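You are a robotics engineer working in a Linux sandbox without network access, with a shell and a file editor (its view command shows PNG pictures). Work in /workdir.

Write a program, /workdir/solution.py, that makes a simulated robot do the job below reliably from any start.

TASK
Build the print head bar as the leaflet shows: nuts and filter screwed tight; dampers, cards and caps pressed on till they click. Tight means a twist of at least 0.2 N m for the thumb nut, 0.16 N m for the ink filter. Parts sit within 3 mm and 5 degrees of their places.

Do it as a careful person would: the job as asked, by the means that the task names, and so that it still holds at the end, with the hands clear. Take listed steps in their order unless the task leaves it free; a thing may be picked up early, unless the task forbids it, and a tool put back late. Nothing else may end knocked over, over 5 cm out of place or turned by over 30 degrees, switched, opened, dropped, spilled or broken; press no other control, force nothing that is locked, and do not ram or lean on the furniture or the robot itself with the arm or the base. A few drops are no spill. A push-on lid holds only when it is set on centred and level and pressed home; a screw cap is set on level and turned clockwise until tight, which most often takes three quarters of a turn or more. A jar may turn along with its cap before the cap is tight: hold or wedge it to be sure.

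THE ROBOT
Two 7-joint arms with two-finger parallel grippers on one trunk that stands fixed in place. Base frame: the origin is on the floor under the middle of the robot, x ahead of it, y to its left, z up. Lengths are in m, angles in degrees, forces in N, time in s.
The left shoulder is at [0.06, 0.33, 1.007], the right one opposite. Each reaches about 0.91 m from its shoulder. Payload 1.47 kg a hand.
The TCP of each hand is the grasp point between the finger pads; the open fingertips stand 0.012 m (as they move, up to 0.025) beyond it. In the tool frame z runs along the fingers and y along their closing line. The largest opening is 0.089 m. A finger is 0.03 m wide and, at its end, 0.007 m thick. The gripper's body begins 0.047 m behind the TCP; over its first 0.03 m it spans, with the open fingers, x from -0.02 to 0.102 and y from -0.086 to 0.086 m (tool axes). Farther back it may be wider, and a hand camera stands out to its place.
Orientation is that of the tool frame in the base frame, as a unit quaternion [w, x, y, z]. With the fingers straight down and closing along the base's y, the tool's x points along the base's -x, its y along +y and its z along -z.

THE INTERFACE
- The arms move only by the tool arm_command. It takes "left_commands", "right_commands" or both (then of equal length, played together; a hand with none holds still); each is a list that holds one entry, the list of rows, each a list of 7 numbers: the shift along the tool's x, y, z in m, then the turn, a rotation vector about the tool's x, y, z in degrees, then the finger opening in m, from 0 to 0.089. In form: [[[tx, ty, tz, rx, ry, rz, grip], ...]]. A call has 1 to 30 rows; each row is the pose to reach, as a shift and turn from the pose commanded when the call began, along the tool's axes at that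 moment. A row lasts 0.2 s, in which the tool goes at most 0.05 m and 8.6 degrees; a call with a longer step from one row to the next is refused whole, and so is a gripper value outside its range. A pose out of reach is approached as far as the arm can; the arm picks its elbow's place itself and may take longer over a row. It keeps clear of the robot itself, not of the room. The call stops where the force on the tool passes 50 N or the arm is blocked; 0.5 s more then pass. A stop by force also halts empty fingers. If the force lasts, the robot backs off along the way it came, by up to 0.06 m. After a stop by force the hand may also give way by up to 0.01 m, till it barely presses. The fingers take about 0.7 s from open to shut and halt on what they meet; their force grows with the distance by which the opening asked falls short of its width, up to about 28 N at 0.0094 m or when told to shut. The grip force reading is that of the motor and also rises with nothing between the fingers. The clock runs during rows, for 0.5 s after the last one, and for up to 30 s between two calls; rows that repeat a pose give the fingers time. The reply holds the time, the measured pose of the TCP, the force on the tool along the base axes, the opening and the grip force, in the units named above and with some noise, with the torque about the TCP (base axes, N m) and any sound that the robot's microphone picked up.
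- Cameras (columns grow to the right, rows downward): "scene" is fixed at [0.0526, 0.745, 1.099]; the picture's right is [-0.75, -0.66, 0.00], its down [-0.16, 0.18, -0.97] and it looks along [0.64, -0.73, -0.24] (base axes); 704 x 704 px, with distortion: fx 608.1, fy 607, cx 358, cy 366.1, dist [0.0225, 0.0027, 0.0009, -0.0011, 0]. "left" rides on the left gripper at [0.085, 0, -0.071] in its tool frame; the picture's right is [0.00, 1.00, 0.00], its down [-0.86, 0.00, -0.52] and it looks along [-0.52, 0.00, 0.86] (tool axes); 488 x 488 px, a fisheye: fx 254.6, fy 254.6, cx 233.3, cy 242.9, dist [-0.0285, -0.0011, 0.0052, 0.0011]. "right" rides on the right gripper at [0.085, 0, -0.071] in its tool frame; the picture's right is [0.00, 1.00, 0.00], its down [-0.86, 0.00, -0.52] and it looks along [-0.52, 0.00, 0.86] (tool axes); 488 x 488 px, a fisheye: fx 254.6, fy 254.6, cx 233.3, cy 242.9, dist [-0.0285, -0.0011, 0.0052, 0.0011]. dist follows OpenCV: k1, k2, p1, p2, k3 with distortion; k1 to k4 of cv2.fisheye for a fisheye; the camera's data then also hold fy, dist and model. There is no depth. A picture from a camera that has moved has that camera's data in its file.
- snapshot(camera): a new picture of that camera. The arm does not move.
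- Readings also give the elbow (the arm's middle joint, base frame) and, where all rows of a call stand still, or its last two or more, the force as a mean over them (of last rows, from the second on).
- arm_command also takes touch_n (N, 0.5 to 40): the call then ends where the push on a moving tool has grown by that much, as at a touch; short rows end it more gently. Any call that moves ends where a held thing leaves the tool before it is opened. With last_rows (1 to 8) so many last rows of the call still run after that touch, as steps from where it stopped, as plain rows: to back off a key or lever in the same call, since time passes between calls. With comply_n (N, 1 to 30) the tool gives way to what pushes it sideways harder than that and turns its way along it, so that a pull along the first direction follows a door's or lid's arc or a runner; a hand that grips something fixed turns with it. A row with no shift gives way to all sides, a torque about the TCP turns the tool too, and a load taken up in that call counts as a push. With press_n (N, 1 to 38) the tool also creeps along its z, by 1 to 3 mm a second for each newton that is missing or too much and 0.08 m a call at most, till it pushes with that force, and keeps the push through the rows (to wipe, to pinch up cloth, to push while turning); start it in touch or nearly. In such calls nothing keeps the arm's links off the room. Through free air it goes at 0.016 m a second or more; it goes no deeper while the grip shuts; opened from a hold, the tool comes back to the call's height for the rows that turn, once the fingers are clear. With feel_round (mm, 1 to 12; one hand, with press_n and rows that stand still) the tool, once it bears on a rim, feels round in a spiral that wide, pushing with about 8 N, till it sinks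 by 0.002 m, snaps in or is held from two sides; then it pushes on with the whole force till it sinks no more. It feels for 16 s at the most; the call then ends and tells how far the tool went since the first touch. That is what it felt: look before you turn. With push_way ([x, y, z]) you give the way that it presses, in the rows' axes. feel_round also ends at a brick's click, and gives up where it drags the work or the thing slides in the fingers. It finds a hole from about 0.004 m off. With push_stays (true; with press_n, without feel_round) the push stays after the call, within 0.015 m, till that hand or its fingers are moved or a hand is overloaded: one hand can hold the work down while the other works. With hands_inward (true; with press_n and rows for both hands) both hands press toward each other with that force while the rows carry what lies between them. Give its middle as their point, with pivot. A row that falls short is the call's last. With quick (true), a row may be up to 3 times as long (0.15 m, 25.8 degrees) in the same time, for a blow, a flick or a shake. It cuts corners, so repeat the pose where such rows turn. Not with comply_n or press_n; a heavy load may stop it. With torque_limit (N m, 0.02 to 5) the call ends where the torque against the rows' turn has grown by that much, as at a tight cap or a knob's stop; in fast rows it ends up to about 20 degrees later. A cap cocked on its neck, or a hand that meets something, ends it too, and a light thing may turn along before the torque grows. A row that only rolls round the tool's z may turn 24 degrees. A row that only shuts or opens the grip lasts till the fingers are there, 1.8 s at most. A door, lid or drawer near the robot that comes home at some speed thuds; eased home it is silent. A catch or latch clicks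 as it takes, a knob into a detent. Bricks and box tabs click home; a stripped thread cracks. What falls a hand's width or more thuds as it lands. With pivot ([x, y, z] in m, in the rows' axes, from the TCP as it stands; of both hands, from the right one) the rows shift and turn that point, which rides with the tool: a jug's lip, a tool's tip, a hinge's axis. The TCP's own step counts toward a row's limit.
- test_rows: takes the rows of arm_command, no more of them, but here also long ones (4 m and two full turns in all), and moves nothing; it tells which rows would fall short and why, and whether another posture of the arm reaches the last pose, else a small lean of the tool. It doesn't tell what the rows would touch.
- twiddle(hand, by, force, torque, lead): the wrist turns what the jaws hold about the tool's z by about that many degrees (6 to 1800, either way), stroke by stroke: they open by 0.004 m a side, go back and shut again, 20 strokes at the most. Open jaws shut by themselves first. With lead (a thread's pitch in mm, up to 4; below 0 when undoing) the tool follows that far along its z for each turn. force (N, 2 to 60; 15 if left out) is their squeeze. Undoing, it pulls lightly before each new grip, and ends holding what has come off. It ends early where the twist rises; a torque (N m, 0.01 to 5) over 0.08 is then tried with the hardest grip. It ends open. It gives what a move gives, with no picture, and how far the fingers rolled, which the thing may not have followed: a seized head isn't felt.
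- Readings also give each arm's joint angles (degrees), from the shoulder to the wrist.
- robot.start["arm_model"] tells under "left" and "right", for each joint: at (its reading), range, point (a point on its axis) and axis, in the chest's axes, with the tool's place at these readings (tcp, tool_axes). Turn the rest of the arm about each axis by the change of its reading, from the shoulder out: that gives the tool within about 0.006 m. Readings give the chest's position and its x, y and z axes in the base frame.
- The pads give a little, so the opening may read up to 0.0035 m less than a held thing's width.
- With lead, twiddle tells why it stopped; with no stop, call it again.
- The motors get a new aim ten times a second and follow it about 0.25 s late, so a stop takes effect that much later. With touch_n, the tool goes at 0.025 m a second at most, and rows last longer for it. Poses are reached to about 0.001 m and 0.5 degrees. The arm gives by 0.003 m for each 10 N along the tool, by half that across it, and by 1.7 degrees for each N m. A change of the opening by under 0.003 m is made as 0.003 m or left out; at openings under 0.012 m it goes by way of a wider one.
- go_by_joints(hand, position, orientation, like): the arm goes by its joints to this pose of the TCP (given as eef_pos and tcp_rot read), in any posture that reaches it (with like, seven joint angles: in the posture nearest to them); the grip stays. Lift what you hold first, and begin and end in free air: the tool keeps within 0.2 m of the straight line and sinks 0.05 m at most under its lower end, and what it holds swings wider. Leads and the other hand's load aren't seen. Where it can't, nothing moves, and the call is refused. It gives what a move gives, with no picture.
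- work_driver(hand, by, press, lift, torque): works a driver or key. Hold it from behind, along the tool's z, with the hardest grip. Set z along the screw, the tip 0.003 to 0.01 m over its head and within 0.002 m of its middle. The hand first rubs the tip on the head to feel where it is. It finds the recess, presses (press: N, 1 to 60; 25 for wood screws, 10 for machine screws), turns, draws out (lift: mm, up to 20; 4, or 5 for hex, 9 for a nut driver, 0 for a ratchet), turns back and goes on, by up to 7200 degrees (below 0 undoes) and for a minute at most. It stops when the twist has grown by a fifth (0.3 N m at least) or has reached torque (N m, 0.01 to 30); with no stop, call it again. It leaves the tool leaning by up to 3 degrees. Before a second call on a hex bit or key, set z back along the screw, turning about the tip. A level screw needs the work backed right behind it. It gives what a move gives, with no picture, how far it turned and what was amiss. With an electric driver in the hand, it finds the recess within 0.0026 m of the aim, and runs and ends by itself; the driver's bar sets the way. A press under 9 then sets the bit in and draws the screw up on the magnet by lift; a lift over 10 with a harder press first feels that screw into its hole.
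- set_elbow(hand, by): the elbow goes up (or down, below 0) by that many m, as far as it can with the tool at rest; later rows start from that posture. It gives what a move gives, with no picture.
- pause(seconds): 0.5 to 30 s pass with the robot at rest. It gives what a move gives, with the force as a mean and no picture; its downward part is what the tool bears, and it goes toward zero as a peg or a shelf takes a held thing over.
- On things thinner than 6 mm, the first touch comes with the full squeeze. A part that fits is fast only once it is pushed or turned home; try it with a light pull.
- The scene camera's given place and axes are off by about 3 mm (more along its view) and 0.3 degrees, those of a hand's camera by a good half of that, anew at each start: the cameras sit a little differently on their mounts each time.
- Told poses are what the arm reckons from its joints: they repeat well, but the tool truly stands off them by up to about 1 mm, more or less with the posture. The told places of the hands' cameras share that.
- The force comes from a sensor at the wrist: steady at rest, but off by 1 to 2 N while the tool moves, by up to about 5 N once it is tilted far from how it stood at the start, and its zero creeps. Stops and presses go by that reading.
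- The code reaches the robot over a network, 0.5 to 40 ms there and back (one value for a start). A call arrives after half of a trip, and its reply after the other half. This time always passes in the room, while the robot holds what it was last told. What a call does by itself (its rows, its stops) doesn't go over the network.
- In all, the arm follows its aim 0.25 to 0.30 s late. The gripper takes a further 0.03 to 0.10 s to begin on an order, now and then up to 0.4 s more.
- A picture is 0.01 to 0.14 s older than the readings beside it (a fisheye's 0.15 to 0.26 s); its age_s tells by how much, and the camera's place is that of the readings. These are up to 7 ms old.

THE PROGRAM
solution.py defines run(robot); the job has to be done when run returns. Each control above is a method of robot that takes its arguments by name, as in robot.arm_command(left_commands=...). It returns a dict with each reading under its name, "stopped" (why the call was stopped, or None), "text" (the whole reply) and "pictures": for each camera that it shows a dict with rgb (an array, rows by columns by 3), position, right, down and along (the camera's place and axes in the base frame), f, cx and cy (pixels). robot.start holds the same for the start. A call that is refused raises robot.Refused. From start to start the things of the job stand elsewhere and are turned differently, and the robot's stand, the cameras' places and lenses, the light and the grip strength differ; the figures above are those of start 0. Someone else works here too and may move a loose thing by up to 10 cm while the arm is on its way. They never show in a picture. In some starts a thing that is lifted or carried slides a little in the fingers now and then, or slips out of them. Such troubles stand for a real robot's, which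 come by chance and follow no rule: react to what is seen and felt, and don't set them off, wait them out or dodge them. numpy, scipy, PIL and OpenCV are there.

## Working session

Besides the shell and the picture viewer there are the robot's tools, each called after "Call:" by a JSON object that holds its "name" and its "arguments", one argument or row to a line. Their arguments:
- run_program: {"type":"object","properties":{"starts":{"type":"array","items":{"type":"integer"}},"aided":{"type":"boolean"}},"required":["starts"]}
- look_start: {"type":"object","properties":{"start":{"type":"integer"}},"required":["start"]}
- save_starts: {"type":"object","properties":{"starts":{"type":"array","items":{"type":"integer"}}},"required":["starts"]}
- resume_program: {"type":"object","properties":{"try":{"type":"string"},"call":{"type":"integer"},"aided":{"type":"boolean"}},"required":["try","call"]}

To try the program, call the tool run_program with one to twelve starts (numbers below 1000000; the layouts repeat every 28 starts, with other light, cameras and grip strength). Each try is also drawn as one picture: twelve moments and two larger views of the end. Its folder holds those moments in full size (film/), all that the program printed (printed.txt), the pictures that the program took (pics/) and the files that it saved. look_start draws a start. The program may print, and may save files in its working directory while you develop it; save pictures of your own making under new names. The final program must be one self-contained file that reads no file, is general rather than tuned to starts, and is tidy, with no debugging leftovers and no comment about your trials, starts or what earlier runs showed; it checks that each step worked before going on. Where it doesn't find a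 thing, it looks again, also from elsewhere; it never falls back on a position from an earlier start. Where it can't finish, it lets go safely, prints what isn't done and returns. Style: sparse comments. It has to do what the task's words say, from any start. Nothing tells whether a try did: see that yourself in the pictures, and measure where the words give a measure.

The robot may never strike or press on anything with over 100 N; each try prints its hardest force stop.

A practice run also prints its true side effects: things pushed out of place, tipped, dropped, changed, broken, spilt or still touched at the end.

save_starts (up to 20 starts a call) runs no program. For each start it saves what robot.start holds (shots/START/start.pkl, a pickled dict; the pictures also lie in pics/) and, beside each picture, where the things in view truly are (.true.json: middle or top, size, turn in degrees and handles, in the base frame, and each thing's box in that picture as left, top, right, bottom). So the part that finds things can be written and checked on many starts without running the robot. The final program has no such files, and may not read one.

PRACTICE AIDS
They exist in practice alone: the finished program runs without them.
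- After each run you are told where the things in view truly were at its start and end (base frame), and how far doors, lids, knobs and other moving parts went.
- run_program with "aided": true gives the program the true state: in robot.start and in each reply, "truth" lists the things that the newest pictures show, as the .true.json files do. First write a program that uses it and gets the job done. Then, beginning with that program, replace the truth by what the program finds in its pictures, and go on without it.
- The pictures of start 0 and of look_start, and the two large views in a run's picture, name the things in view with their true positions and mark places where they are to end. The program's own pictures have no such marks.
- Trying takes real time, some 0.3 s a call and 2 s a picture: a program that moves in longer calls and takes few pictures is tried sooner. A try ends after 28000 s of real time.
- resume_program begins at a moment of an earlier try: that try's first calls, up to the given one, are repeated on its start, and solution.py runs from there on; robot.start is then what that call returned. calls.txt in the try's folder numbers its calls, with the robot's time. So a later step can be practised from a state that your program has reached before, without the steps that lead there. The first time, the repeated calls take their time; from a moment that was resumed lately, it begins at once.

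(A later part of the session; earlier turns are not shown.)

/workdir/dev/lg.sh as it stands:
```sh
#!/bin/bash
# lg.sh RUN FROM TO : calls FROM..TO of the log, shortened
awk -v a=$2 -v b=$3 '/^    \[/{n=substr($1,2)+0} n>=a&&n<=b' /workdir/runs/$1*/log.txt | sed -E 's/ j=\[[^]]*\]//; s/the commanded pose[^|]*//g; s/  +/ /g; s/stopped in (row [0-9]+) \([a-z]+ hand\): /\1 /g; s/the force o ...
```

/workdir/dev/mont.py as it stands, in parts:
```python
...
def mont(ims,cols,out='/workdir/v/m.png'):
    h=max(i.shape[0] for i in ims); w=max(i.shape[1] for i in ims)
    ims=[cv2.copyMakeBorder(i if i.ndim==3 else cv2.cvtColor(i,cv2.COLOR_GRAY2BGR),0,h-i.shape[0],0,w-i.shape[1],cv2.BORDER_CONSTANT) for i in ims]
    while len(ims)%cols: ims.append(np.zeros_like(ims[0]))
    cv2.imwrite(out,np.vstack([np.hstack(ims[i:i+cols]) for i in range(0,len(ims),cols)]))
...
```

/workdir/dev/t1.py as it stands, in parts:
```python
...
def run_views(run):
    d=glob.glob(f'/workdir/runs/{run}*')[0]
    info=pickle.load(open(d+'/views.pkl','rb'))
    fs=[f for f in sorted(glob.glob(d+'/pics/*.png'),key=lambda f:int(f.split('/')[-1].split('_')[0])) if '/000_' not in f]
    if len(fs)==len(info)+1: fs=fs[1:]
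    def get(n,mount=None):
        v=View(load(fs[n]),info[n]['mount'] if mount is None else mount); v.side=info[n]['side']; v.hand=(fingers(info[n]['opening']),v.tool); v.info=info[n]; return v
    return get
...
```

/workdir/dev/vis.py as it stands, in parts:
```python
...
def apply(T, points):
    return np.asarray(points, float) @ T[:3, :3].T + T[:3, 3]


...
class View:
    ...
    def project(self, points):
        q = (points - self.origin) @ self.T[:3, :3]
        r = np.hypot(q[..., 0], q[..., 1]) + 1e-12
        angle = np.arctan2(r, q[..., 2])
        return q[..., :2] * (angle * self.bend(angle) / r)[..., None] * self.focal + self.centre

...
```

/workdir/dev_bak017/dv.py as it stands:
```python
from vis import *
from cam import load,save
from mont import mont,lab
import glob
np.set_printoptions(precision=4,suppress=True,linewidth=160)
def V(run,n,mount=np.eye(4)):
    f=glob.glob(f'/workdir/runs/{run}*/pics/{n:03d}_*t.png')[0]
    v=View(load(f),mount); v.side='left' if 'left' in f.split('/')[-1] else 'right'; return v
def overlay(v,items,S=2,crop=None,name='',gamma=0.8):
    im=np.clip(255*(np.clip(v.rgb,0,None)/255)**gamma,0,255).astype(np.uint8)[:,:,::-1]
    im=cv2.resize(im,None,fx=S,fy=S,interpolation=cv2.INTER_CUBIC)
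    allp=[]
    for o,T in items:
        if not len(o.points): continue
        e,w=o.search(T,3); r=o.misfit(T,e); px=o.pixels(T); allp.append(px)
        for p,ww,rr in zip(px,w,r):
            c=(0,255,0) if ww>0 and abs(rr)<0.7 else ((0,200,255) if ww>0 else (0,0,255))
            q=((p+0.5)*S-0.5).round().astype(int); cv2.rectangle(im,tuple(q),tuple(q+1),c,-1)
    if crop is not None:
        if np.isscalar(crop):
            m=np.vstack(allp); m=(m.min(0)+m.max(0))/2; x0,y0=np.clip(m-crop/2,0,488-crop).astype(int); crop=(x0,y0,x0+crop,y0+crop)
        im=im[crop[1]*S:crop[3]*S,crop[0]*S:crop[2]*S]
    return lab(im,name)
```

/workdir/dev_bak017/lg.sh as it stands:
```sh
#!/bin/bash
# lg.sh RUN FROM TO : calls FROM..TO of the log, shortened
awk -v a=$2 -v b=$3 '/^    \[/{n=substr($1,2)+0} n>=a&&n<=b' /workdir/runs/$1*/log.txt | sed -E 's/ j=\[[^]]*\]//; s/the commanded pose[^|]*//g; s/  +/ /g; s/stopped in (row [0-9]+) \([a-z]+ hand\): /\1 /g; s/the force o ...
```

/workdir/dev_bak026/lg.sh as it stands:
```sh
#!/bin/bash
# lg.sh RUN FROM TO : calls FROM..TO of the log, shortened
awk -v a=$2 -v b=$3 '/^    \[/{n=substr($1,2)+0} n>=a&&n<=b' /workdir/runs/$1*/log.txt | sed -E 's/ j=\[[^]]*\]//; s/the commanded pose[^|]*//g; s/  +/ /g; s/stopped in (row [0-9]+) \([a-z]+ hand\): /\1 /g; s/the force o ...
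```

Call:
{"name": "run_program", "arguments": {
  "starts": [300,301,302,303,304,305,306,307,308,309,310,311]
}}

```text
start 300: the program ran to its end; ended at 1291 s after 590 calls; force stops 0; side effects: none; picture: runs/029_start300/film.png
truly, at the start (base frame, m): print head middle [0.686, 0.396, 0.768], turned -84.0 degrees; print head middle [0.693, 0.33, 0.768], turned -84.0 degrees; print head middle [0.699, 0.265, 0.768], turned -84.0 degrees; print head middle [0.705, 0.199, 0.768], turned -84.0 degrees; clamp bridge middle [0.543, -0.006, 0.757], turned -91.0 degrees; ink heater middle [0.564, -0.236, 0.768], turned -75.0 degrees; level sensor middle [0.579, -0.29, 0.766], turned -75.0 degrees; ink damper middle [0.547, 0.402, 0.752], turned -108.0 degrees; ink damper middle [0.622, 0.367, 0.752], turned -76.0 degrees; ink damper middle [0.509, 0.272, 0.752], turned -73.0 degrees; ink damper middle [0.529, 0.155, 0.752], turned -85.0 degrees; thumb nut middle [0.518, 0.317, 0.755], turned -67.0 degrees; thumb nut middle [0.59, 0.179, 0.755], turned -79.0 degrees; driver card middle [0.723, -0.194, 0.77], turned -89.0 degrees; driver card middle [0.724, -0.242, 0.77], turned -89.0 degrees; driver card middle [0.724, -0.29, 0.77], turned -89.0 degrees
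truly, at the end (base frame, m): print head middle [0.672, 0.021, 0.776], turned -90.0 degrees; print head middle [0.672, -0.067, 0.776], turned -90.0 degrees; print head middle [0.707, 0.066, 0.776], turned -90.0 degrees; print head middle [0.707, -0.022, 0.776], turned -90.0 degrees; clamp bridge middle [0.69, -0.001, 0.789], turned -90.0 degrees; ink heater middle [0.631, 0.035, 0.79], turned -75.0 degrees; level sensor middle [0.632, -0.005, 0.788], turned -75.0 degrees; ink damper middle [0.672, 0.021, 0.805], turned -108.0 degrees; ink damper middle [0.672, -0.067, 0.805], turned -76.0 degrees; ink damper middle [0.707, 0.066, 0.805], turned -74.0 degrees; ink damper middle [0.707, -0.022, 0.805], turned -84.0 degrees; thumb nut middle [0.69, -0.118, 0.795], turned -92.0 degrees; thumb nut middle [0.689, 0.118, 0.795], turned -103.0 degrees; driver card middle [0.742, 0.066, 0.795], turned -90.0 degrees; driver card middle [0.742, 0.022, 0.795], turned -90.0 degrees; driver card middle [0.742, -0.022, 0.795], turned -90.0 degrees
The print head bar is built.
unfilled []

start 301: the program ran to its end; ended at 1488 s after 692 calls; force stops 0; side effects: none; picture: runs/029_start301/film.png
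truly, at the start (base frame, m): print head middle [0.735, 0.399, 0.768], turned -101.0 degrees; print head middle [0.723, 0.334, 0.768], turned -101.0 degrees; print head middle [0.711, 0.269, 0.768], turned -101.0 degrees; print head middle [0.699, 0.204, 0.768], turned -101.0 degrees; clamp bridge middle [0.545, -0.086, 0.757], turned -99.0 degrees; ink heater middle [0.562, -0.265, 0.768], turned -68.0 degrees; level sensor middle [0.583, -0.317, 0.766], turned -68.0 degrees; ink damper middle [0.59, 0.314, 0.752], turned -125.0 degrees; ink damper middle [0.528, 0.29, 0.752], turned -95.0 degrees; ink damper middle [0.638, 0.321, 0.752], turned -111.0 degrees; ink damper middle [0.623, 0.216, 0.752], turned -104.0 degrees; thumb nut middle [0.556, 0.371, 0.755], turned -62.0 degrees; thumb nut middle [0.541, 0.243, 0.755], turned -115.0 degrees; driver card middle [0.7, -0.203, 0.77], turned -91.0 degrees; driver card middle [0.699, -0.251, 0.77], turned -91.0 degrees; driver card middle [0.698, -0.299, 0.77], turned -91.0 degrees
truly, at the end (base frame, m): print head middle [0.672, 0.021, 0.776], turned -90.0 degrees; print head middle [0.672, -0.066, 0.776], turned -90.0 degrees; print head middle [0.707, 0.066, 0.776], turned -90.0 degrees; print head middle [0.707, -0.022, 0.776], turned -90.0 degrees; clamp bridge middle [0.69, 0.0, 0.789], turned -90.0 degrees; ink heater middle [0.631, 0.035, 0.79], turned -68.0 degrees; level sensor middle [0.631, -0.005, 0.788], turned -68.0 degrees; ink damper middle [0.672, 0.021, 0.805], turned -124.0 degrees; ink damper middle [0.672, -0.066, 0.805], turned -95.0 degrees; ink damper middle [0.707, 0.066, 0.805], turned -111.0 degrees; ink damper middle [0.707, -0.022, 0.805], turned -104.0 degrees; thumb nut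 middle [0.689, -0.118, 0.795], turned -88.0 degrees; thumb nut middle [0.69, 0.118, 0.795], turned -151.0 degrees; driver card middle [0.743, 0.066, 0.795], turned -90.0 degrees; driver card middle [0.743, 0.022, 0.795], turned -90.0 degrees; driver card middle [0.742, -0.022, 0.795], turned -90.0 degrees
Setback: the jaws missed the thumb nut
Setback: the thumb nut is not where it was
Setback: the thumb nut slipped out of the fingers
The print head bar is built.
unfilled []

start 302: the program ran to its end; ended at 1353 s after 632 calls; force stops 0; side effects: none; picture: runs/029_start302/film.png
truly, at the start (base frame, m): print head middle [0.72, 0.445, 0.768], turned -95.0 degrees; print head middle [0.714, 0.379, 0.768], turned -95.0 degrees; print head middle [0.708, 0.313, 0.768], turned -95.0 degrees; print head middle [0.702, 0.247, 0.768], turned -95.0 degrees; clamp bridge middle [0.553, -0.058, 0.757], turned -104.0 degrees; ink heater middle [0.578, -0.291, 0.768], turned -103.0 degrees; level sensor middle [0.565, -0.345, 0.766], turned -103.0 degrees; ink damper middle [0.558, 0.253, 0.752], turned -93.0 degrees; ink damper middle [0.641, 0.337, 0.752], turned -95.0 degrees; ink damper middle [0.567, 0.214, 0.752], turned -116.0 degrees; ink damper middle [0.713, 0.193, 0.752], turned -88.0 degrees; thumb nut middle [0.581, 0.323, 0.755], turned -66.0 degrees; thumb nut middle [0.51, 0.175, 0.755], turned -92.0 degrees; driver card middle [0.78, -0.227, 0.77], turned -111.0 degrees; driver card middle [0.763, -0.272, 0.77], turned -111.0 degrees; driver card middle [0.746, -0.317, 0.77], turned -111.0 degrees
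truly, at the end (base frame, m): print head middle [0.672, 0.022, 0.776], turned -90.0 degrees; print head middle [0.672, -0.066, 0.776], turned -90.0 degrees; print head middle [0.707, 0.066, 0.776], turned -90.0 degrees; print head middle [0.707, -0.022, 0.776], turned -90.0 degrees; clamp bridge middle [0.689, 0.001, 0.789], turned -90.0 degrees; ink heater middle [0.631, 0.035, 0.79], turned -103.0 degrees; level sensor middle [0.631, -0.005, 0.788], turned -103.0 degrees; ink damper middle [0.672, -0.066, 0.805], turned -93.0 degrees; ink damper middle [0.672, 0.022, 0.805], turned -96.0 degrees; ink damper middle [0.707, 0.066, 0.805], turned -117.0 degrees; ink damper middle [0.707, -0.022, 0.805], turned -13.0 degrees; thumb nut middle [0.689, -0.118, 0.795], turned -88.0 degrees; thumb nut middle [0.689, 0.118, 0.795], turned -115.0 degrees; driver card middle [0.742, 0.066, 0.795], turned -90.0 degrees; driver card middle [0.742, 0.022, 0.795], turned -90.0 degrees; driver card middle [0.742, -0.022, 0.795], turned -90.0 degrees
Setback: the jaws missed the red cap
The print head bar is built.
unfilled []

start 303: the program ran to its end; ended at 1297 s after 591 calls; force stops 0; side effects: none; picture: runs/029_start303/film.png
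truly, at the start (base frame, m): print head middle [0.772, 0.422, 0.768], turned -101.0 degrees; print head middle [0.76, 0.357, 0.768], turned -101.0 degrees; print head middle [0.748, 0.292, 0.768], turned -101.0 degrees; print head middle [0.736, 0.227, 0.768], turned -101.0 degrees; clamp bridge middle [0.534, 0.015, 0.757], turned -80.0 degrees; ink heater middle [0.567, -0.199, 0.768], turned -90.0 degrees; level sensor middle [0.567, -0.255, 0.766], turned -90.0 degrees; ink damper middle [0.582, 0.304, 0.752], turned -94.0 degrees; ink damper middle [0.678, 0.242, 0.752], turned -112.0 degrees; ink damper middle [0.574, 0.198, 0.752], turned -60.0 degrees; ink damper middle [0.666, 0.188, 0.752], turned -115.0 degrees; thumb nut middle [0.586, 0.353, 0.755], turned -108.0 degrees; thumb nut middle [0.55, 0.26, 0.755], turned -124.0 degrees; driver card middle [0.782, -0.216, 0.77], turned -92.0 degrees; driver card middle [0.781, -0.264, 0.77], turned -92.0 degrees; driver card middle [0.779, -0.312, 0.77], turned -92.0 degrees
truly, at the end (base frame, m): print head middle [0.672, 0.022, 0.776], turned -90.0 degrees; print head middle [0.672, -0.066, 0.776], turned -90.0 degrees; print head middle [0.707, 0.066, 0.776], turned -90.0 degrees; print head middle [0.707, -0.022, 0.776], turned -90.0 degrees; clamp bridge middle [0.69, 0.0, 0.789], turned -90.0 degrees; ink heater middle [0.631, 0.035, 0.79], turned -90.0 degrees; level sensor middle [0.631, -0.005, 0.788], turned -90.0 degrees; ink damper middle [0.672, 0.022, 0.805], turned -95.0 degrees; ink damper middle [0.707, 0.066, 0.805], turned -112.0 degrees; ink damper middle [0.672, -0.066, 0.805], turned -60.0 degrees; ink damper middle [0.707, -0.022, 0.805], turned -115.0 degrees; thumb nut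 middle [0.689, -0.118, 0.795], turned -133.0 degrees; thumb nut middle [0.689, 0.118, 0.795], turned -150.0 degrees; driver card middle [0.742, 0.066, 0.795], turned -90.0 degrees; driver card middle [0.742, 0.022, 0.795], turned -90.0 degrees; driver card middle [0.742, -0.022, 0.795], turned -90.0 degrees
The print head bar is built.
unfilled []

start 304: the program ran to its end; ended at 1343 s after 632 calls; force stops 0; side effects: none; picture: runs/029_start304/film.png
truly, at the start (base frame, m): print head middle [0.77, 0.438, 0.768], turned -105.0 degrees; print head middle [0.753, 0.374, 0.768], turned -105.0 degrees; print head middle [0.736, 0.31, 0.768], turned -105.0 degrees; print head middle [0.719, 0.246, 0.768], turned -105.0 degrees; clamp bridge middle [0.568, 0.048, 0.757], turned -86.0 degrees; ink heater middle [0.52, -0.214, 0.768], turned -93.0 degrees; level sensor middle [0.518, -0.27, 0.766], turned -93.0 degrees; ink damper middle [0.519, 0.274, 0.752], turned -105.0 degrees; ink damper middle [0.655, 0.31, 0.752], turned -108.0 degrees; ink damper middle [0.6, 0.238, 0.752], turned -80.0 degrees; ink damper middle [0.642, 0.183, 0.752], turned -66.0 degrees; thumb nut middle [0.59, 0.35, 0.755], turned -83.0 degrees; thumb nut middle [0.581, 0.29, 0.755], turned -86.0 degrees; driver card middle [0.777, -0.187, 0.77], turned -106.0 degrees; driver card middle [0.763, -0.233, 0.77], turned -106.0 degrees; driver card middle [0.75, -0.279, 0.77], turned -106.0 degrees
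truly, at the end (base frame, m): print head middle [0.672, 0.022, 0.776], turned -90.0 degrees; print head middle [0.672, -0.067, 0.776], turned -90.0 degrees; print head middle [0.707, 0.066, 0.776], turned -91.0 degrees; print head middle [0.707, -0.022, 0.776], turned -90.0 degrees; clamp bridge middle [0.689, 0.0, 0.789], turned -90.0 degrees; ink heater middle [0.631, 0.035, 0.79], turned -93.0 degrees; level sensor middle [0.631, -0.005, 0.788], turned -93.0 degrees; ink damper middle [0.672, -0.067, 0.805], turned -105.0 degrees; ink damper middle [0.672, 0.022, 0.805], turned -108.0 degrees; ink damper middle [0.707, 0.066, 0.805], turned -80.0 degrees; ink damper middle [0.707, -0.022, 0.805], turned -67.0 degrees; thumb nut middle [0.689, -0.118, 0.795], turned -102.0 degrees; thumb nut middle [0.689, 0.118, 0.795], turned -104.0 degrees; driver card middle [0.742, 0.066, 0.795], turned -90.0 degrees; driver card middle [0.742, 0.022, 0.795], turned -90.0 degrees; driver card middle [0.742, -0.022, 0.795], turned -90.0 degrees
The print head bar is built.
unfilled []

start 305: the program ran to its end; ended at 1287 s after 596 calls; force stops 0; side effects: none; picture: runs/029_start305/film.png
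truly, at the start (base frame, m): print head middle [0.804, 0.42, 0.768], turned -118.0 degrees; print head middle [0.773, 0.362, 0.768], turned -118.0 degrees; print head middle [0.742, 0.303, 0.768], turned -118.0 degrees; print head middle [0.711, 0.245, 0.768], turned -118.0 degrees; clamp bridge middle [0.552, 0.088, 0.757], turned -93.0 degrees; ink heater middle [0.542, -0.212, 0.768], turned -104.0 degrees; level sensor middle [0.528, -0.266, 0.766], turned -104.0 degrees; ink damper middle [0.56, 0.321, 0.752], turned -74.0 degrees; ink damper middle [0.628, 0.346, 0.752], turned -77.0 degrees; ink damper middle [0.656, 0.161, 0.752], turned -102.0 degrees; ink damper middle [0.511, 0.153, 0.752], turned -84.0 degrees; thumb nut middle [0.559, 0.37, 0.755], turned -123.0 degrees; thumb nut middle [0.58, 0.272, 0.755], turned -70.0 degrees; driver card middle [0.741, -0.262, 0.77], turned -99.0 degrees; driver card middle [0.734, -0.309, 0.77], turned -99.0 degrees; driver card middle [0.726, -0.357, 0.77], turned -99.0 degrees
truly, at the end (base frame, m): print head middle [0.672, 0.021, 0.776], turned -90.0 degrees; print head middle [0.671, -0.067, 0.776], turned -90.0 degrees; print head middle [0.707, 0.066, 0.776], turned -90.0 degrees; print head middle [0.707, -0.023, 0.776], turned -90.0 degrees; clamp bridge middle [0.689, 0.0, 0.789], turned -90.0 degrees; ink heater middle [0.631, 0.035, 0.79], turned -105.0 degrees; level sensor middle [0.631, -0.005, 0.788], turned -104.0 degrees; ink damper middle [0.671, -0.067, 0.805], turned -74.0 degrees; ink damper middle [0.672, 0.021, 0.805], turned -77.0 degrees; ink damper middle [0.707, -0.023, 0.805], turned -177.0 degrees; ink damper middle [0.707, 0.066, 0.805], turned -84.0 degrees; thumb nut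 middle [0.689, -0.118, 0.795], turned -143.0 degrees; thumb nut middle [0.69, 0.118, 0.795], turned -93.0 degrees; driver card middle [0.742, 0.066, 0.795], turned -90.0 degrees; driver card middle [0.742, 0.022, 0.795], turned -90.0 degrees; driver card middle [0.742, -0.022, 0.795], turned -90.0 degrees
The print head bar is built.
unfilled []

start 306: the program ran to its end; ended at 1302 s after 591 calls; force stops 0; side effects: none; picture: runs/029_start306/film.png
truly, at the start (base frame, m): print head middle [0.79, 0.43, 0.768], turned -109.0 degrees; print head middle [0.768, 0.367, 0.768], turned -109.0 degrees; print head middle [0.746, 0.305, 0.768], turned -109.0 degrees; print head middle [0.725, 0.243, 0.768], turned -109.0 degrees; clamp bridge middle [0.547, -0.008, 0.757], turned -79.0 degrees; ink heater middle [0.569, -0.238, 0.768], turned -80.0 degrees; level sensor middle [0.579, -0.294, 0.766], turned -80.0 degrees; ink damper middle [0.526, 0.346, 0.752], turned -112.0 degrees; ink damper middle [0.635, 0.348, 0.752], turned -96.0 degrees; ink damper middle [0.625, 0.172, 0.752], turned -107.0 degrees; ink damper middle [0.661, 0.182, 0.752], turned -55.0 degrees; thumb nut middle [0.585, 0.345, 0.755], turned -119.0 degrees; thumb nut middle [0.56, 0.23, 0.755], turned -74.0 degrees; driver card middle [0.699, -0.219, 0.77], turned -80.0 degrees; driver card middle [0.708, -0.266, 0.77], turned -80.0 degrees; driver card middle [0.716, -0.314, 0.77], turned -80.0 degrees
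truly, at the end (base frame, m): print head middle [0.672, 0.022, 0.776], turned -90.0 degrees; print head middle [0.672, -0.066, 0.776], turned -90.0 degrees; print head middle [0.707, 0.066, 0.776], turned -90.0 degrees; print head middle [0.706, -0.022, 0.776], turned -90.0 degrees; clamp bridge middle [0.689, 0.0, 0.789], turned -90.0 degrees; ink heater middle [0.631, 0.035, 0.79], turned -80.0 degrees; level sensor middle [0.631, -0.005, 0.788], turned -79.0 degrees; ink damper middle [0.672, 0.022, 0.805], turned -111.0 degrees; ink damper middle [0.672, -0.066, 0.805], turned -96.0 degrees; ink damper middle [0.707, 0.066, 0.805], turned -107.0 degrees; ink damper middle [0.706, -0.022, 0.805], turned -55.0 degrees; thumb nut middle [0.689, -0.118, 0.795], turned -138.0 degrees; thumb nut middle [0.689, 0.118, 0.795], turned -101.0 degrees; driver card middle [0.742, 0.066, 0.795], turned -90.0 degrees; driver card middle [0.742, 0.022, 0.795], turned -90.0 degrees; driver card middle [0.742, -0.022, 0.795], turned -90.0 degrees
The print head bar is built.
unfilled []

start 307: the program ran to its end; ended at 1299 s after 597 calls; force stops 0; side effects: none; picture: runs/029_start307/film.png
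truly, at the start (base frame, m): print head middle [0.753, 0.405, 0.768], turned -87.0 degrees; print head middle [0.757, 0.34, 0.768], turned -87.0 degrees; print head middle [0.761, 0.274, 0.768], turned -87.0 degrees; print head middle [0.765, 0.208, 0.768], turned -87.0 degrees; clamp bridge middle [0.562, 0.018, 0.757], turned -103.0 degrees; ink heater middle [0.536, -0.282, 0.768], turned -71.0 degrees; level sensor middle [0.555, -0.335, 0.766], turned -71.0 degrees; ink damper middle [0.632, 0.413, 0.752], turned -97.0 degrees; ink damper middle [0.658, 0.377, 0.752], turned -97.0 degrees; ink damper middle [0.687, 0.245, 0.752], turned -57.0 degrees; ink damper middle [0.641, 0.197, 0.752], turned -123.0 degrees; thumb nut middle [0.539, 0.339, 0.755], turned -57.0 degrees; thumb nut middle [0.579, 0.251, 0.755], turned -80.0 degrees; driver card middle [0.736, -0.176, 0.77], turned -90.0 degrees; driver card middle [0.737, -0.224, 0.77], turned -90.0 degrees; driver card middle [0.737, -0.272, 0.77], turned -90.0 degrees
truly, at the end (base frame, m): print head middle [0.672, 0.022, 0.776], turned -90.0 degrees; print head middle [0.672, -0.066, 0.776], turned -90.0 degrees; print head middle [0.707, 0.066, 0.776], turned -90.0 degrees; print head middle [0.707, -0.022, 0.776], turned -90.0 degrees; clamp bridge middle [0.689, 0.0, 0.789], turned -90.0 degrees; ink heater middle [0.631, 0.035, 0.79], turned -71.0 degrees; level sensor middle [0.631, -0.005, 0.788], turned -71.0 degrees; ink damper middle [0.672, 0.022, 0.805], turned -97.0 degrees; ink damper middle [0.672, -0.066, 0.805], turned -112.0 degrees; ink damper middle [0.707, 0.066, 0.805], turned -56.0 degrees; ink damper middle [0.707, -0.022, 0.805], turned -123.0 degrees; thumb nut middle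 [0.689, -0.118, 0.795], turned -79.0 degrees; thumb nut middle [0.689, 0.118, 0.795], turned -102.0 degrees; driver card middle [0.742, 0.066, 0.795], turned -90.0 degrees; driver card middle [0.742, 0.022, 0.795], turned -90.0 degrees; driver card middle [0.742, -0.022, 0.795], turned -90.0 degrees
The print head bar is built.
unfilled []

start 308: the program ran to its end; ended at 1391 s after 664 calls; force stops 0; side effects: none; picture: runs/029_start308/film.png
truly, at the start (base frame, m): print head middle [0.81, 0.393, 0.768], turned -111.0 degrees; print head middle [0.786, 0.331, 0.768], turned -111.0 degrees; print head middle [0.763, 0.27, 0.768], turned -111.0 degrees; print head middle [0.74, 0.208, 0.768], turned -111.0 degrees; clamp bridge middle [0.534, -0.014, 0.757], turned -78.0 degrees; ink heater middle [0.539, -0.217, 0.768], turned -67.0 degrees; level sensor middle [0.562, -0.268, 0.766], turned -67.0 degrees; ink damper middle [0.621, 0.388, 0.752], turned -111.0 degrees; ink damper middle [0.676, 0.268, 0.752], turned -102.0 degrees; ink damper middle [0.626, 0.274, 0.752], turned -124.0 degrees; ink damper middle [0.602, 0.181, 0.752], turned -73.0 degrees; thumb nut middle [0.547, 0.322, 0.755], turned -76.0 degrees; thumb nut middle [0.526, 0.193, 0.755], turned -88.0 degrees; driver card middle [0.779, -0.255, 0.77], turned -101.0 degrees; driver card middle [0.77, -0.302, 0.77], turned -101.0 degrees; driver card middle [0.76, -0.349, 0.77], turned -101.0 degrees
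truly, at the end (base frame, m): print head middle [0.671, 0.022, 0.776], turned 90.0 degrees; print head middle [0.671, -0.066, 0.776], turned -90.0 degrees; print head middle [0.706, 0.066, 0.776], turned -90.0 degrees; print head middle [0.706, -0.022, 0.776], turned -90.0 degrees; clamp bridge middle [0.688, 0.001, 0.789], turned -90.0 degrees; ink heater middle [0.631, 0.035, 0.79], turned -67.0 degrees; level sensor middle [0.631, -0.005, 0.788], turned -67.0 degrees; ink damper middle [0.671, 0.022, 0.805], turned -111.0 degrees; ink damper middle [0.706, 0.066, 0.805], turned -102.0 degrees; ink damper middle [0.671, -0.066, 0.805], turned -124.0 degrees; ink damper middle [0.706, -0.022, 0.805], turned -74.0 degrees; thumb nut middle [0.689, -0.118, 0.795], turned -104.0 degrees; thumb nut middle [0.689, 0.118, 0.795], turned -113.0 degrees; driver card middle [0.742, 0.066, 0.795], turned -90.0 degrees; driver card middle [0.742, 0.022, 0.795], turned -90.0 degrees; driver card middle [0.742, -0.022, 0.795], turned -91.0 degrees
Setback: the print head slipped out of the fingers
Setback: the thumb nut slipped out of the fingers
The print head bar is built.
unfilled []

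start 309: the program ran to its end; ended at 1386 s after 658 calls; force stops 0; side effects: none; picture: runs/029_start309/film.png
truly, at the start (base frame, m): print head middle [0.7, 0.418, 0.768], turned -57.0 degrees; print head middle [0.737, 0.363, 0.768], turned -57.0 degrees; print head middle [0.773, 0.308, 0.768], turned -57.0 degrees; print head middle [0.81, 0.253, 0.768], turned -57.0 degrees; clamp bridge middle [0.573, 0.086, 0.757], turned -87.0 degrees; ink heater middle [0.549, -0.311, 0.768], turned -78.0 degrees; level sensor middle [0.56, -0.366, 0.766], turned -78.0 degrees; ink damper middle [0.531, 0.404, 0.752], turned -80.0 degrees; ink damper middle [0.613, 0.346, 0.752], turned -74.0 degrees; ink damper middle [0.619, 0.28, 0.752], turned -72.0 degrees; ink damper middle [0.655, 0.162, 0.752], turned -58.0 degrees; thumb nut middle [0.572, 0.329, 0.755], turned -80.0 degrees; thumb nut middle [0.517, 0.2, 0.755], turned -79.0 degrees; driver card middle [0.715, -0.24, 0.77], turned -81.0 degrees; driver card middle [0.722, -0.288, 0.77], turned -81.0 degrees; driver card middle [0.73, -0.335, 0.77], turned -81.0 degrees
truly, at the end (base frame, m): print head middle [0.671, 0.022, 0.776], turned -90.0 degrees; print head middle [0.672, -0.066, 0.776], turned -90.0 degrees; print head middle [0.706, 0.066, 0.776], turned -90.0 degrees; print head middle [0.707, -0.022, 0.776], turned -90.0 degrees; clamp bridge middle [0.689, 0.001, 0.789], turned -90.0 degrees; ink heater middle [0.631, 0.035, 0.79], turned -78.0 degrees; level sensor middle [0.631, -0.005, 0.788], turned -79.0 degrees; ink damper middle [0.671, 0.022, 0.805], turned -79.0 degrees; ink damper middle [0.672, -0.066, 0.805], turned -75.0 degrees; ink damper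 middle [0.706, 0.066, 0.805], turned -72.0 degrees; ink damper middle [0.707, -0.022, 0.805], turned -132.0 degrees; thumb nut middle [0.689, -0.118, 0.795], turned -20.0 degrees; thumb nut middle [0.689, 0.118, 0.795], turned -105.0 degrees; driver card middle [0.742, 0.067, 0.795], turned -90.0 degrees; driver card middle [0.742, 0.022, 0.795], turned -90.0 degrees; driver card middle [0.742, -0.021, 0.795], turned -90.0 degrees
Setback: the jaws missed the thumb nut
Setback: the thumb nut is not where it was
The print head bar is built.
unfilled []

start 310: the program ran to its end; ended at 1334 s after 590 calls; force stops 0; side effects: none; picture: runs/029_start310/film.png
truly, at the start (base frame, m): print head middle [0.736, 0.424, 0.768], turned -95.0 degrees; print head middle [0.729, 0.358, 0.768], turned -95.0 degrees; print head middle [0.723, 0.293, 0.768], turned -95.0 degrees; print head middle [0.717, 0.227, 0.768], turned -95.0 degrees; clamp bridge middle [0.523, -0.037, 0.757], turned -91.0 degrees; ink heater middle [0.534, -0.283, 0.768], turned -95.0 degrees; level sensor middle [0.529, -0.339, 0.766], turned -95.0 degrees; ink damper middle [0.583, 0.424, 0.752], turned -59.0 degrees; ink damper middle [0.521, 0.285, 0.752], turned -57.0 degrees; ink damper middle [0.707, 0.166, 0.752], turned -91.0 degrees; ink damper middle [0.606, 0.201, 0.752], turned -116.0 degrees; thumb nut middle [0.527, 0.353, 0.755], turned -90.0 degrees; thumb nut middle [0.539, 0.243, 0.755], turned -100.0 degrees; driver card middle [0.712, -0.266, 0.77], turned -59.0 degrees; driver card middle [0.736, -0.308, 0.77], turned -59.0 degrees; driver card middle [0.761, -0.349, 0.77], turned -59.0 degrees
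truly, at the end (base frame, m): print head middle [0.671, 0.022, 0.776], turned -90.0 degrees; print head middle [0.672, -0.067, 0.776], turned -90.0 degrees; print head middle [0.706, 0.066, 0.776], turned -90.0 degrees; print head middle [0.706, -0.023, 0.776], turned -90.0 degrees; clamp bridge middle [0.689, 0.0, 0.789], turned -90.0 degrees; ink heater middle [0.631, 0.035, 0.79], turned -96.0 degrees; level sensor middle [0.631, -0.005, 0.788], turned -96.0 degrees; ink damper middle [0.671, 0.022, 0.805], turned -59.0 degrees; ink damper middle [0.672, -0.067, 0.805], turned -57.0 degrees; ink damper middle [0.706, -0.023, 0.805], turned -15.0 degrees; ink damper middle [0.706, 0.066, 0.805], turned -117.0 degrees; thumb nut middle [0.689, -0.118, 0.795], turned -116.0 degrees; thumb nut middle [0.689, 0.118, 0.795], turned -123.0 degrees; driver card middle [0.742, 0.066, 0.795], turned -90.0 degrees; driver card middle [0.742, 0.022, 0.795], turned -90.0 degrees; driver card middle [0.742, -0.022, 0.795], turned -90.0 degrees
The print head bar is built.
unfilled []

start 311: the program ran to its end; ended at 1391 s after 654 calls; force stops 0; side effects: none; picture: runs/029_start311/film.png
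truly, at the start (base frame, m): print head middle [0.691, 0.406, 0.768], turned -89.0 degrees; print head middle [0.693, 0.34, 0.768], turned -89.0 degrees; print head middle [0.694, 0.274, 0.768], turned -89.0 degrees; print head middle [0.696, 0.208, 0.768], turned -89.0 degrees; clamp bridge middle [0.576, -0.056, 0.757], turned -93.0 degrees; ink heater middle [0.546, -0.229, 0.768], turned -95.0 degrees; level sensor middle [0.54, -0.285, 0.766], turned -95.0 degrees; ink damper middle [0.532, 0.296, 0.752], turned -71.0 degrees; ink damper middle [0.759, 0.359, 0.752], turned -108.0 degrees; ink damper middle [0.593, 0.24, 0.752], turned -83.0 degrees; ink damper middle [0.517, 0.201, 0.752], turned -89.0 degrees; thumb nut middle [0.536, 0.337, 0.755], turned -75.0 degrees; thumb nut middle [0.562, 0.138, 0.755], turned -114.0 degrees; driver card middle [0.731, -0.267, 0.77], turned -70.0 degrees; driver card middle [0.748, -0.312, 0.77], turned -70.0 degrees; driver card middle [0.764, -0.357, 0.77], turned -70.0 degrees
truly, at the end (base frame, m): print head middle [0.672, 0.021, 0.776], turned 90.0 degrees; print head middle [0.672, -0.066, 0.776], turned -91.0 degrees; print head middle [0.707, 0.066, 0.776], turned -90.0 degrees; print head middle [0.707, -0.022, 0.776], turned -90.0 degrees; clamp bridge middle [0.689, 0.0, 0.789], turned -90.0 degrees; ink heater middle [0.631, 0.035, 0.79], turned -95.0 degrees; level sensor middle [0.631, -0.005, 0.788], turned -95.0 degrees; ink damper middle [0.672, -0.066, 0.805], turned -72.0 degrees; ink damper middle [0.672, 0.021, 0.805], turned -107.0 degrees; ink damper middle [0.707, -0.022, 0.805], turned -82.0 degrees; ink damper middle [0.707, 0.066, 0.805], turned -88.0 degrees; thumb nut middle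 [0.69, -0.118, 0.795], turned -81.0 degrees; thumb nut middle [0.69, 0.118, 0.795], turned -137.0 degrees; driver card middle [0.743, 0.066, 0.795], turned -90.0 degrees; driver card middle [0.743, 0.022, 0.795], turned -90.0 degrees; driver card middle [0.743, -0.022, 0.795], turned -90.0 degrees
Setback: the print head slipped out of the fingers
The print head bar is built.
unfilled []
```

```bash
cd /workdir/dev; python3 sm.py 029 | cut -c1-330
```

```text
# 029_start300

# 029_start301
 5 nut c147 P0.0/0/0 <jaws missed nut c157>
 5 nut c157 P0.0/0/0 <nut is not where it was c161>
 5 nut c161 {S28 [604 145 770] [0.0 -0.0 -1] q0.95} {S31 [605 144 770] [0.0 -0 -1] q0.81} {pinch 0.41 w0.013 T tilt 1.2 -3} <nut slipped out fingers c191>
 5 nut c191 {S34 [503 243 752] [-0.8 -0.5 0.0] q0.86} {S37 [503 244 752] [-0.8 -0.5 0.0] q0.89} {pinch 0.56 w0.013 T tilt 2.7 31}
# 029_start302
14 card c424 P4.85/30/6 6.9 NOSNAP14N 7.2 NOSNAP13N 7.2 NOSNAP12N 5.9 snap14N r=-1.4
16 cap c503 P0.0/0/0 <jaws missed red cap c513>
16 cap c513 P0.0/0/0 11.3 11.2 3.8 snap11N r=2.5
# 029_start303
 2 head c78 P2.31/10/0 13.0 14.4 1.0 l=1.0
# 029_start304
11 card c327 P3.38/30/6 10.6 9.1 10.6 10.5 10.2 9.6 10.7 9.4 10.5 {insp [-1.2 0.2 -5.0] [0.5 4.2 0.9] 0.76} 5.7 snap13N r=-2.7
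12 card c393 P7.17/30/6 7.2 NOSNAP13N 5.3 snap13N r=-1.3
# 029_start305
 4 brid c120 P0.1/5/0 20.0 15.3 0.3 l=0.3
# 029_start306

# 029_start307

# 029_start308
 3 head c101 P0.6/15/0 <head slipped out fingers c110>
 3 head c110 {S21 [838 377 756] [0.7 -0.6 -0.1] q0.73} {S24 [838 377 756] [0.7 -0.6 -0.2] q0.75} {pinch 1.95 w0.052 T tilt 33.0 -43} {refused it found no way there; nothing moved} {insp [-1.0 -0.0 -1.4] [-0.2 -0.6 -0] 0.7} 1.0 r=1.0
 4 brid c173 P0.2/10/0 21.0 20.3 1.2 r=1.2
 6 nut c241 P0.0/0/0 <nut slipped out fingers c251>
 6 nut c251 {S42 [551 1 740] [-0.0 -0.0 1] q0.73} P0.0/0/0 8.5 r=8.5 tw1050 tw900 tw233T
# 029_start309
 4 brid c126 P0.1/5/0 16.7 16.8 21.5 21.2 16.6 21.1 1.6 l=1.6
 6 nut c187 P0.0/0/0 <jaws missed nut c196>
 6 nut c196 P0.0/0/0 <nut is not where it was c200>
 6 nut c200 {S33 [605 420 752] [-0.2 -0.9 0.0] q0.95} {wound [110.0, 24.8, -116.8, 150.5, 61.1, 27.3, -56.1]} {S36 [605 422 753] [-0.2 -0.9 -0] q0.79} {pinch 1.12 w0.013 T tilt 6.9 74}
18 heat c590 P0.0/0/0 22.2 22.3 0.9 r=0.9
# 029_start310

# 029_start311
 3 head c100 P0.0/0/0 <head slipped out fingers c110>
 3 head c110 {S21 [641 368 756] [-0.8 -0.4 -0.2] q0.89} {S24 [642 368 758] [-0.8 -0.4 -0.2] q0.94} {pinch 0.33 w0.052 T tilt 0.7 26} {insp [-5.3 0.1 -1.8] [0 3.8 -0] 0.65} 1.4 r=1.5
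11 card c382 P3.34/30/6 6.0 NOSNAP12N 4.8 snap14N r=-1.7
```

View /workdir/runs/029_start308/film.png

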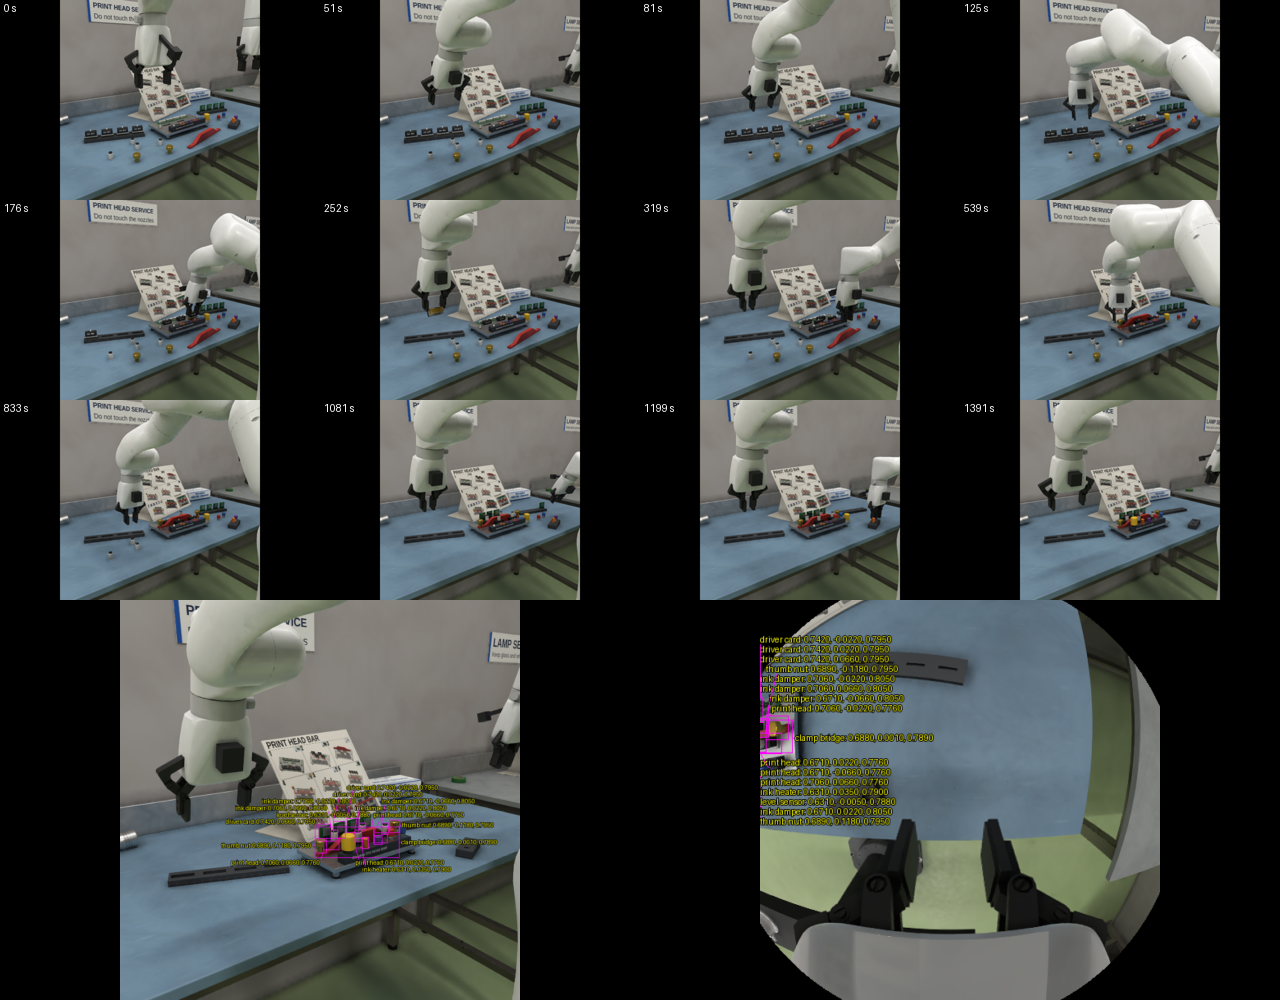

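```bash
cd /workdir/dev; ./lg.sh 029_start301 148 162 200 | grep -v STATE; echo; ./lg.sh 029_start309 189 201 200 | grep -v STATE
```

```text
 [148] t=271.1 r p=[ 579.9 -400.4 959.6] F=[ 0.3 0.4 -0.2] M=[-0.05, 0.04, -0.01] w=20.3 g=0.1 
 [149] t=272.9 l p=[541.9 241.9 845. ] F=[-0.6 0. -0.7] M=[-0.02, -0.1, -0.01] w=39.3 g=0.1 
 [150] t=274.1 l p=[541.8 242. 845. ] F=[-0.3 0. -0.6] M=[-0.02, -0.05, -0.01] w=39.3 g=0.1 
 [151] picture 26
 scan: ink damper [589.8 312.8] 0 q0.92; ink damper [622.8 214.6] -0 q0.89; thumb nut [541.6 242. ] -0 q0.87; ink damper [528.7 289.2] -0 q0.62
plan 0.0 0 0 [541.6 242. 781.7] yaw -180.0 tilt 0.0 0 0.41
 [152] t=275.6 l p=[541.6 242.2 833.9] F=[-0.3 0.3 -0.7] M=[-0.05, -0.05, 0.0] w=39.3 g=0.0 
 [153] t=277.7 l p=[542.1 242. 801.6] F=[-0.7 -0.2 -0.6] M=[0.02, -0.11, -0.02] w=39.3 g=0.0 
 [154] t=279.9 l p=[541.5 242. 781.7] F=[-0.4 0.2 -0.3] M=[-0.04, -0.07, -0.01] w=39.3 g=0.0 
tool off [-0.06 0.06 -0.06] [ 0.1 -0.3 0.3]
 [155] t=281.1 l p=[541.5 242. 781.7] F=[-0.4 0.2 -0.4] M=[-0.03, -0.06, -0.01] w=0.0 g=21.9 
 [156] t=282.3 l p=[541.5 242. 781.7] F=[-0.5 0.1 -0.3] M=[-0.01, -0.08, -0.01] w=38.7 g=0.1 
 [157] t=284.1 l p=[541.5 241.7 822.5] F=[-0.4 0.3 -0.7] M=[-0.06, -0.07, 0.0] w=38.7 g=0.1 
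SETBACK the jaws missed the thumb nut
==== seat 5 thumb nut t=284.1
plan 0.0 0 0 [541.6 242. 781.7] yaw -180.0 tilt 0.0 0 0.41
 [158] t=284.9 l p=[541. 241.9 832.8] F=[-0.7 0.1 -0.7] M=[-0.01, -0.11, -0.01] w=38.7 g=0.1 
 [159] t=285.9 l p=[541.5 241.6 844.7] F=[-0.4 0. -0.5] M=[-0.01, -0.06, -0.02] w=38.7 g=0.1 
 [160] t=287.2 l p=[541.5 241.6 844.6] F=[-0.5 0. -0.7] M=[-0.02, -0.07, -0.02] w=38.7 g=0.2 
 [161] picture 27
 scan: ink damper [622.9 214.8] 0 q0.97; ink damper [590.2 312.8] -0 q0.92; ink damper [528.9 289.1] 0 q0.73
SETBACK the thumb nut is not where it was
==== seat 5 thumb nut t=287.2
 [162] t=290.3 l p=[542.4 242.4 885.1] F=[-0.7 0.1 -0.6] M=[-0.02, -0.11, -0.02] w=88.9 g=0.0 

 [189] t=474.7 l p=[573. 329.3 845. ] F=[ 0. 0.2 -0.2] M=[-0.03, 0.01, 0.01] w=38.2 g=0.2 
 [190] picture 31
 scan: ink damper [618. 280.8] 0 q0.95; thumb nut [572. 329.1] 0 q0.93; ink damper [611.5 346.5] -0 q0.84; ink damper [530.8 404. ] 0 q0.75
plan 0.0 0 0 [572. 329.1 781.7] yaw -180.0 tilt 0.0 0 0.43
 [191] t=476.1 l p=[571.9 329.5 833.6] F=[ 0.2 0.3 -0.3] M=[-0.04, 0.04, 0.01] w=38.2 g=0.1 
 [192] t=478.2 l p=[572.5 328.5 802.2] F=[0.3 0.2 0.1] M=[-0.03, 0.05, 0.02] w=38.2 g=0.0 
 [193] t=480.4 l p=[571.8 329.5 781.2] F=[ 0.3 0.1 -0.1] M=[-0.01, 0.06, 0.01] w=38.2 g=0.0 
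tool off [-0.26 -0.34 0.42] [-0.1 0.3 0.1]
 [194] t=481.5 l p=[571.8 329.4 781.2] F=[ 0.4 0.1 -0.2] M=[0.0, 0.08, 0.01] w=0.0 g=21.9 
 [195] t=482.6 l p=[571.8 329.4 781.2] F=[ 0.3 0.1 -0.1] M=[-0.01, 0.06, 0.02] w=38.9 g=0.0 
 [196] t=484.3 l p=[572. 329.3 821. ] F=[ 0.1 0.4 -0.6] M=[-0.05, 0.02, 0.01] w=38.9 g=0.1 
SETBACK the jaws missed the thumb nut
==== seat 6 thumb nut t=484.3
plan 0.0 0 0 [572. 329.1 781.7] yaw -180.0 tilt 0.0 0 0.43
 [197] t=485.5 l p=[571.3 329.7 833.4] F=[ 0. 0.3 -0.6] M=[-0.03, 0.02, 0.02] w=38.9 g=0.1 
 [198] t=486.4 l p=[572.1 328.7 845.6] F=[ 0.2 0.5 -0.6] M=[-0.07, 0.03, 0.01] w=38.9 g=0.0 
 [199] t=487.6 l p=[572.2 328.8 845.5] F=[ 0.2 0.4 -0.6] M=[-0.05, 0.04, 0.01] w=38.9 g=0.1 
 [200] picture 32
 scan: ink damper [617.9 281. ] -0 q0.87; ink damper [611.7 346.4] 0 q0.83; ink damper [531. 403.7] -0 q0.71
SETBACK the thumb nut is not where it was
==== seat 6 thumb nut t=487.6
 [201] t=490.5 l p=[573.5 328.4 885.5] F=[ 0.4 0.2 -0.4] M=[-0.02, 0.08, 0.01] w=88.9 g=0.2 
```

```bash
cd /workdir/dev; grep -n -B6 '! inspect' ../runs/029_start311/log.txt | grep picture; grep -n -B14 '! inspect' ../runs/029_start308/log.txt | grep picture; cat sh.py; ls ../runs/029_start311/pics | head -70 | tail -20
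```

```text
213-    [156] picture 30
215-    [158] picture 31
216-    [158] picture 30
218-    [160] picture 31
# sh.py RUN cols scale n[:tagindex] ... : pictures with the marked fits
from t1 import *
import sys
K={k.name:k for k in PARTS+(PLATE,)}
run,cols,S=sys.argv[1],int(sys.argv[2]),float(sys.argv[3]); G=run_views(run); ims=[]
crop=None
for a in sys.argv[4:]:
    if ',' in a: crop=tuple(map(int,a.split(','))); continue
    v=G(int(a.rstrip('-'))); items=[]
    for tag,kw in ([] if a.endswith('-') else v.info.get('marks',[])):
        B=[(K[n].solids,T) for n,T in kw['things']]
        for i,b in enumerate(B): items.append((Outline(v,*b,[v.hand]+B[:i]+B[i+1:]),b[1]))
    s=int(np.ceil(S)); im=overlay(v,items,s,crop or (0,0,488,400),'',gamma=.65)
    ims.append(lab(cv2.resize(im,None,fx=S/s,fy=S/s,interpolation=cv2.INTER_AREA),f"{a} call {v.info['call']}"))
mont(ims,cols)
141_left.json
141_left.png
144_left.json
144_left.png
148_left.json
148_left.png
151_left.json
151_left.png
154_left.json
154_left.png
169_left.json
169_left.png
171_right.json
171_right.png
175_right.json
175_right.png
186_right.json
186_right.png
188_left.json
188_left.png
```

```bash
cd /workdir/dev; python3 - <<'E'
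from t1 import *
ims=[]
for run,ns in (('029_start311',(24,25,26,31)),('029_start308',(24,25,26,31))):
    G=run_views(run)
    for n in ns:
        v=G(n)
        T=[T for tag,kw in v.info['marks'] for _,T in kw['things']][0]
        c=v.project(apply(T,[[0,0,0.02]]))[0].astype(int)
        r=55 if n!=31 else 75
        im=np.clip((np.clip(v.rgb,0,255)/255)**0.55*255,0,255).astype(np.uint8)
        im=cv2.copyMakeBorder(im,100,100,100,100,cv2.BORDER_CONSTANT)
        im=im[c[1]+100-r:c[1]+100+r,c[0]+100-r:c[0]+100+r]
        ims.append(lab(cv2.resize(im,(300,300),interpolation=cv2.INTER_CUBIC),f'{run[-3:]} {n}'))
mont(ims,4)
E
```

```text
(no output)
```

View /workdir/v/m.png

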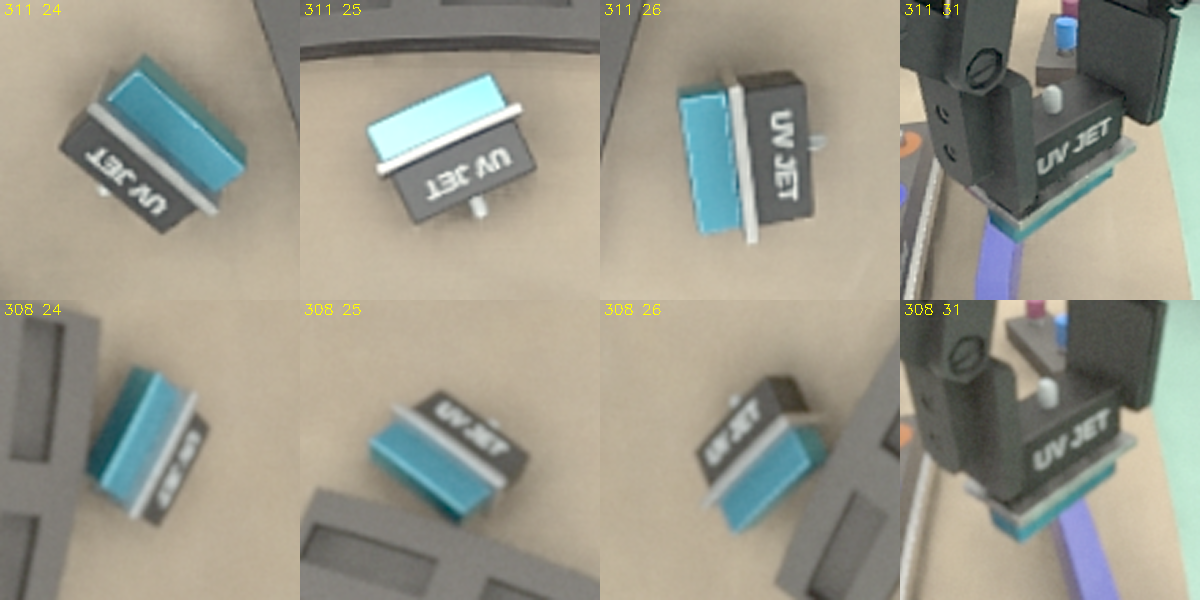

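```bash
cd /workdir/dev; python3 - <<'E'
from t1 import *
ims=[]
for run,ns in (('029_start311',(11,12,15,18)),('029_start308',(11,12,15,18))):
    G=run_views(run)
    for n in ns:
        v=G(n)
        Ts=[T for tag,kw in v.info.get('marks',[]) for nm,T in kw['things'] if nm=='print head']
        if not Ts: continue
        T=min(Ts,key=lambda T:np.linalg.norm(T[:2,3]-v.tool[:2,3]))
        c=v.project(apply(T,[[0,0,0.02]]))[0].astype(int)
        r=75
        im=np.clip((np.clip(v.rgb,0,255)/255)**0.55*255,0,255).astype(np.uint8)[...,::-1]
        im=cv2.copyMakeBorder(np.ascontiguousarray(im),100,100,100,100,cv2.BORDER_CONSTANT)
        im=im[c[1]+100-r:c[1]+100+r,c[0]+100-r:c[0]+100+r]
        ims.append(lab(cv2.resize(im,(260,260),interpolation=cv2.INTER_CUBIC),f'{run[-3:]} {n} cam dx={(v.origin-T[:3,3])[0]*1000:.0f}'))
mont(ims,4)
E
```

```text
(no output)
```

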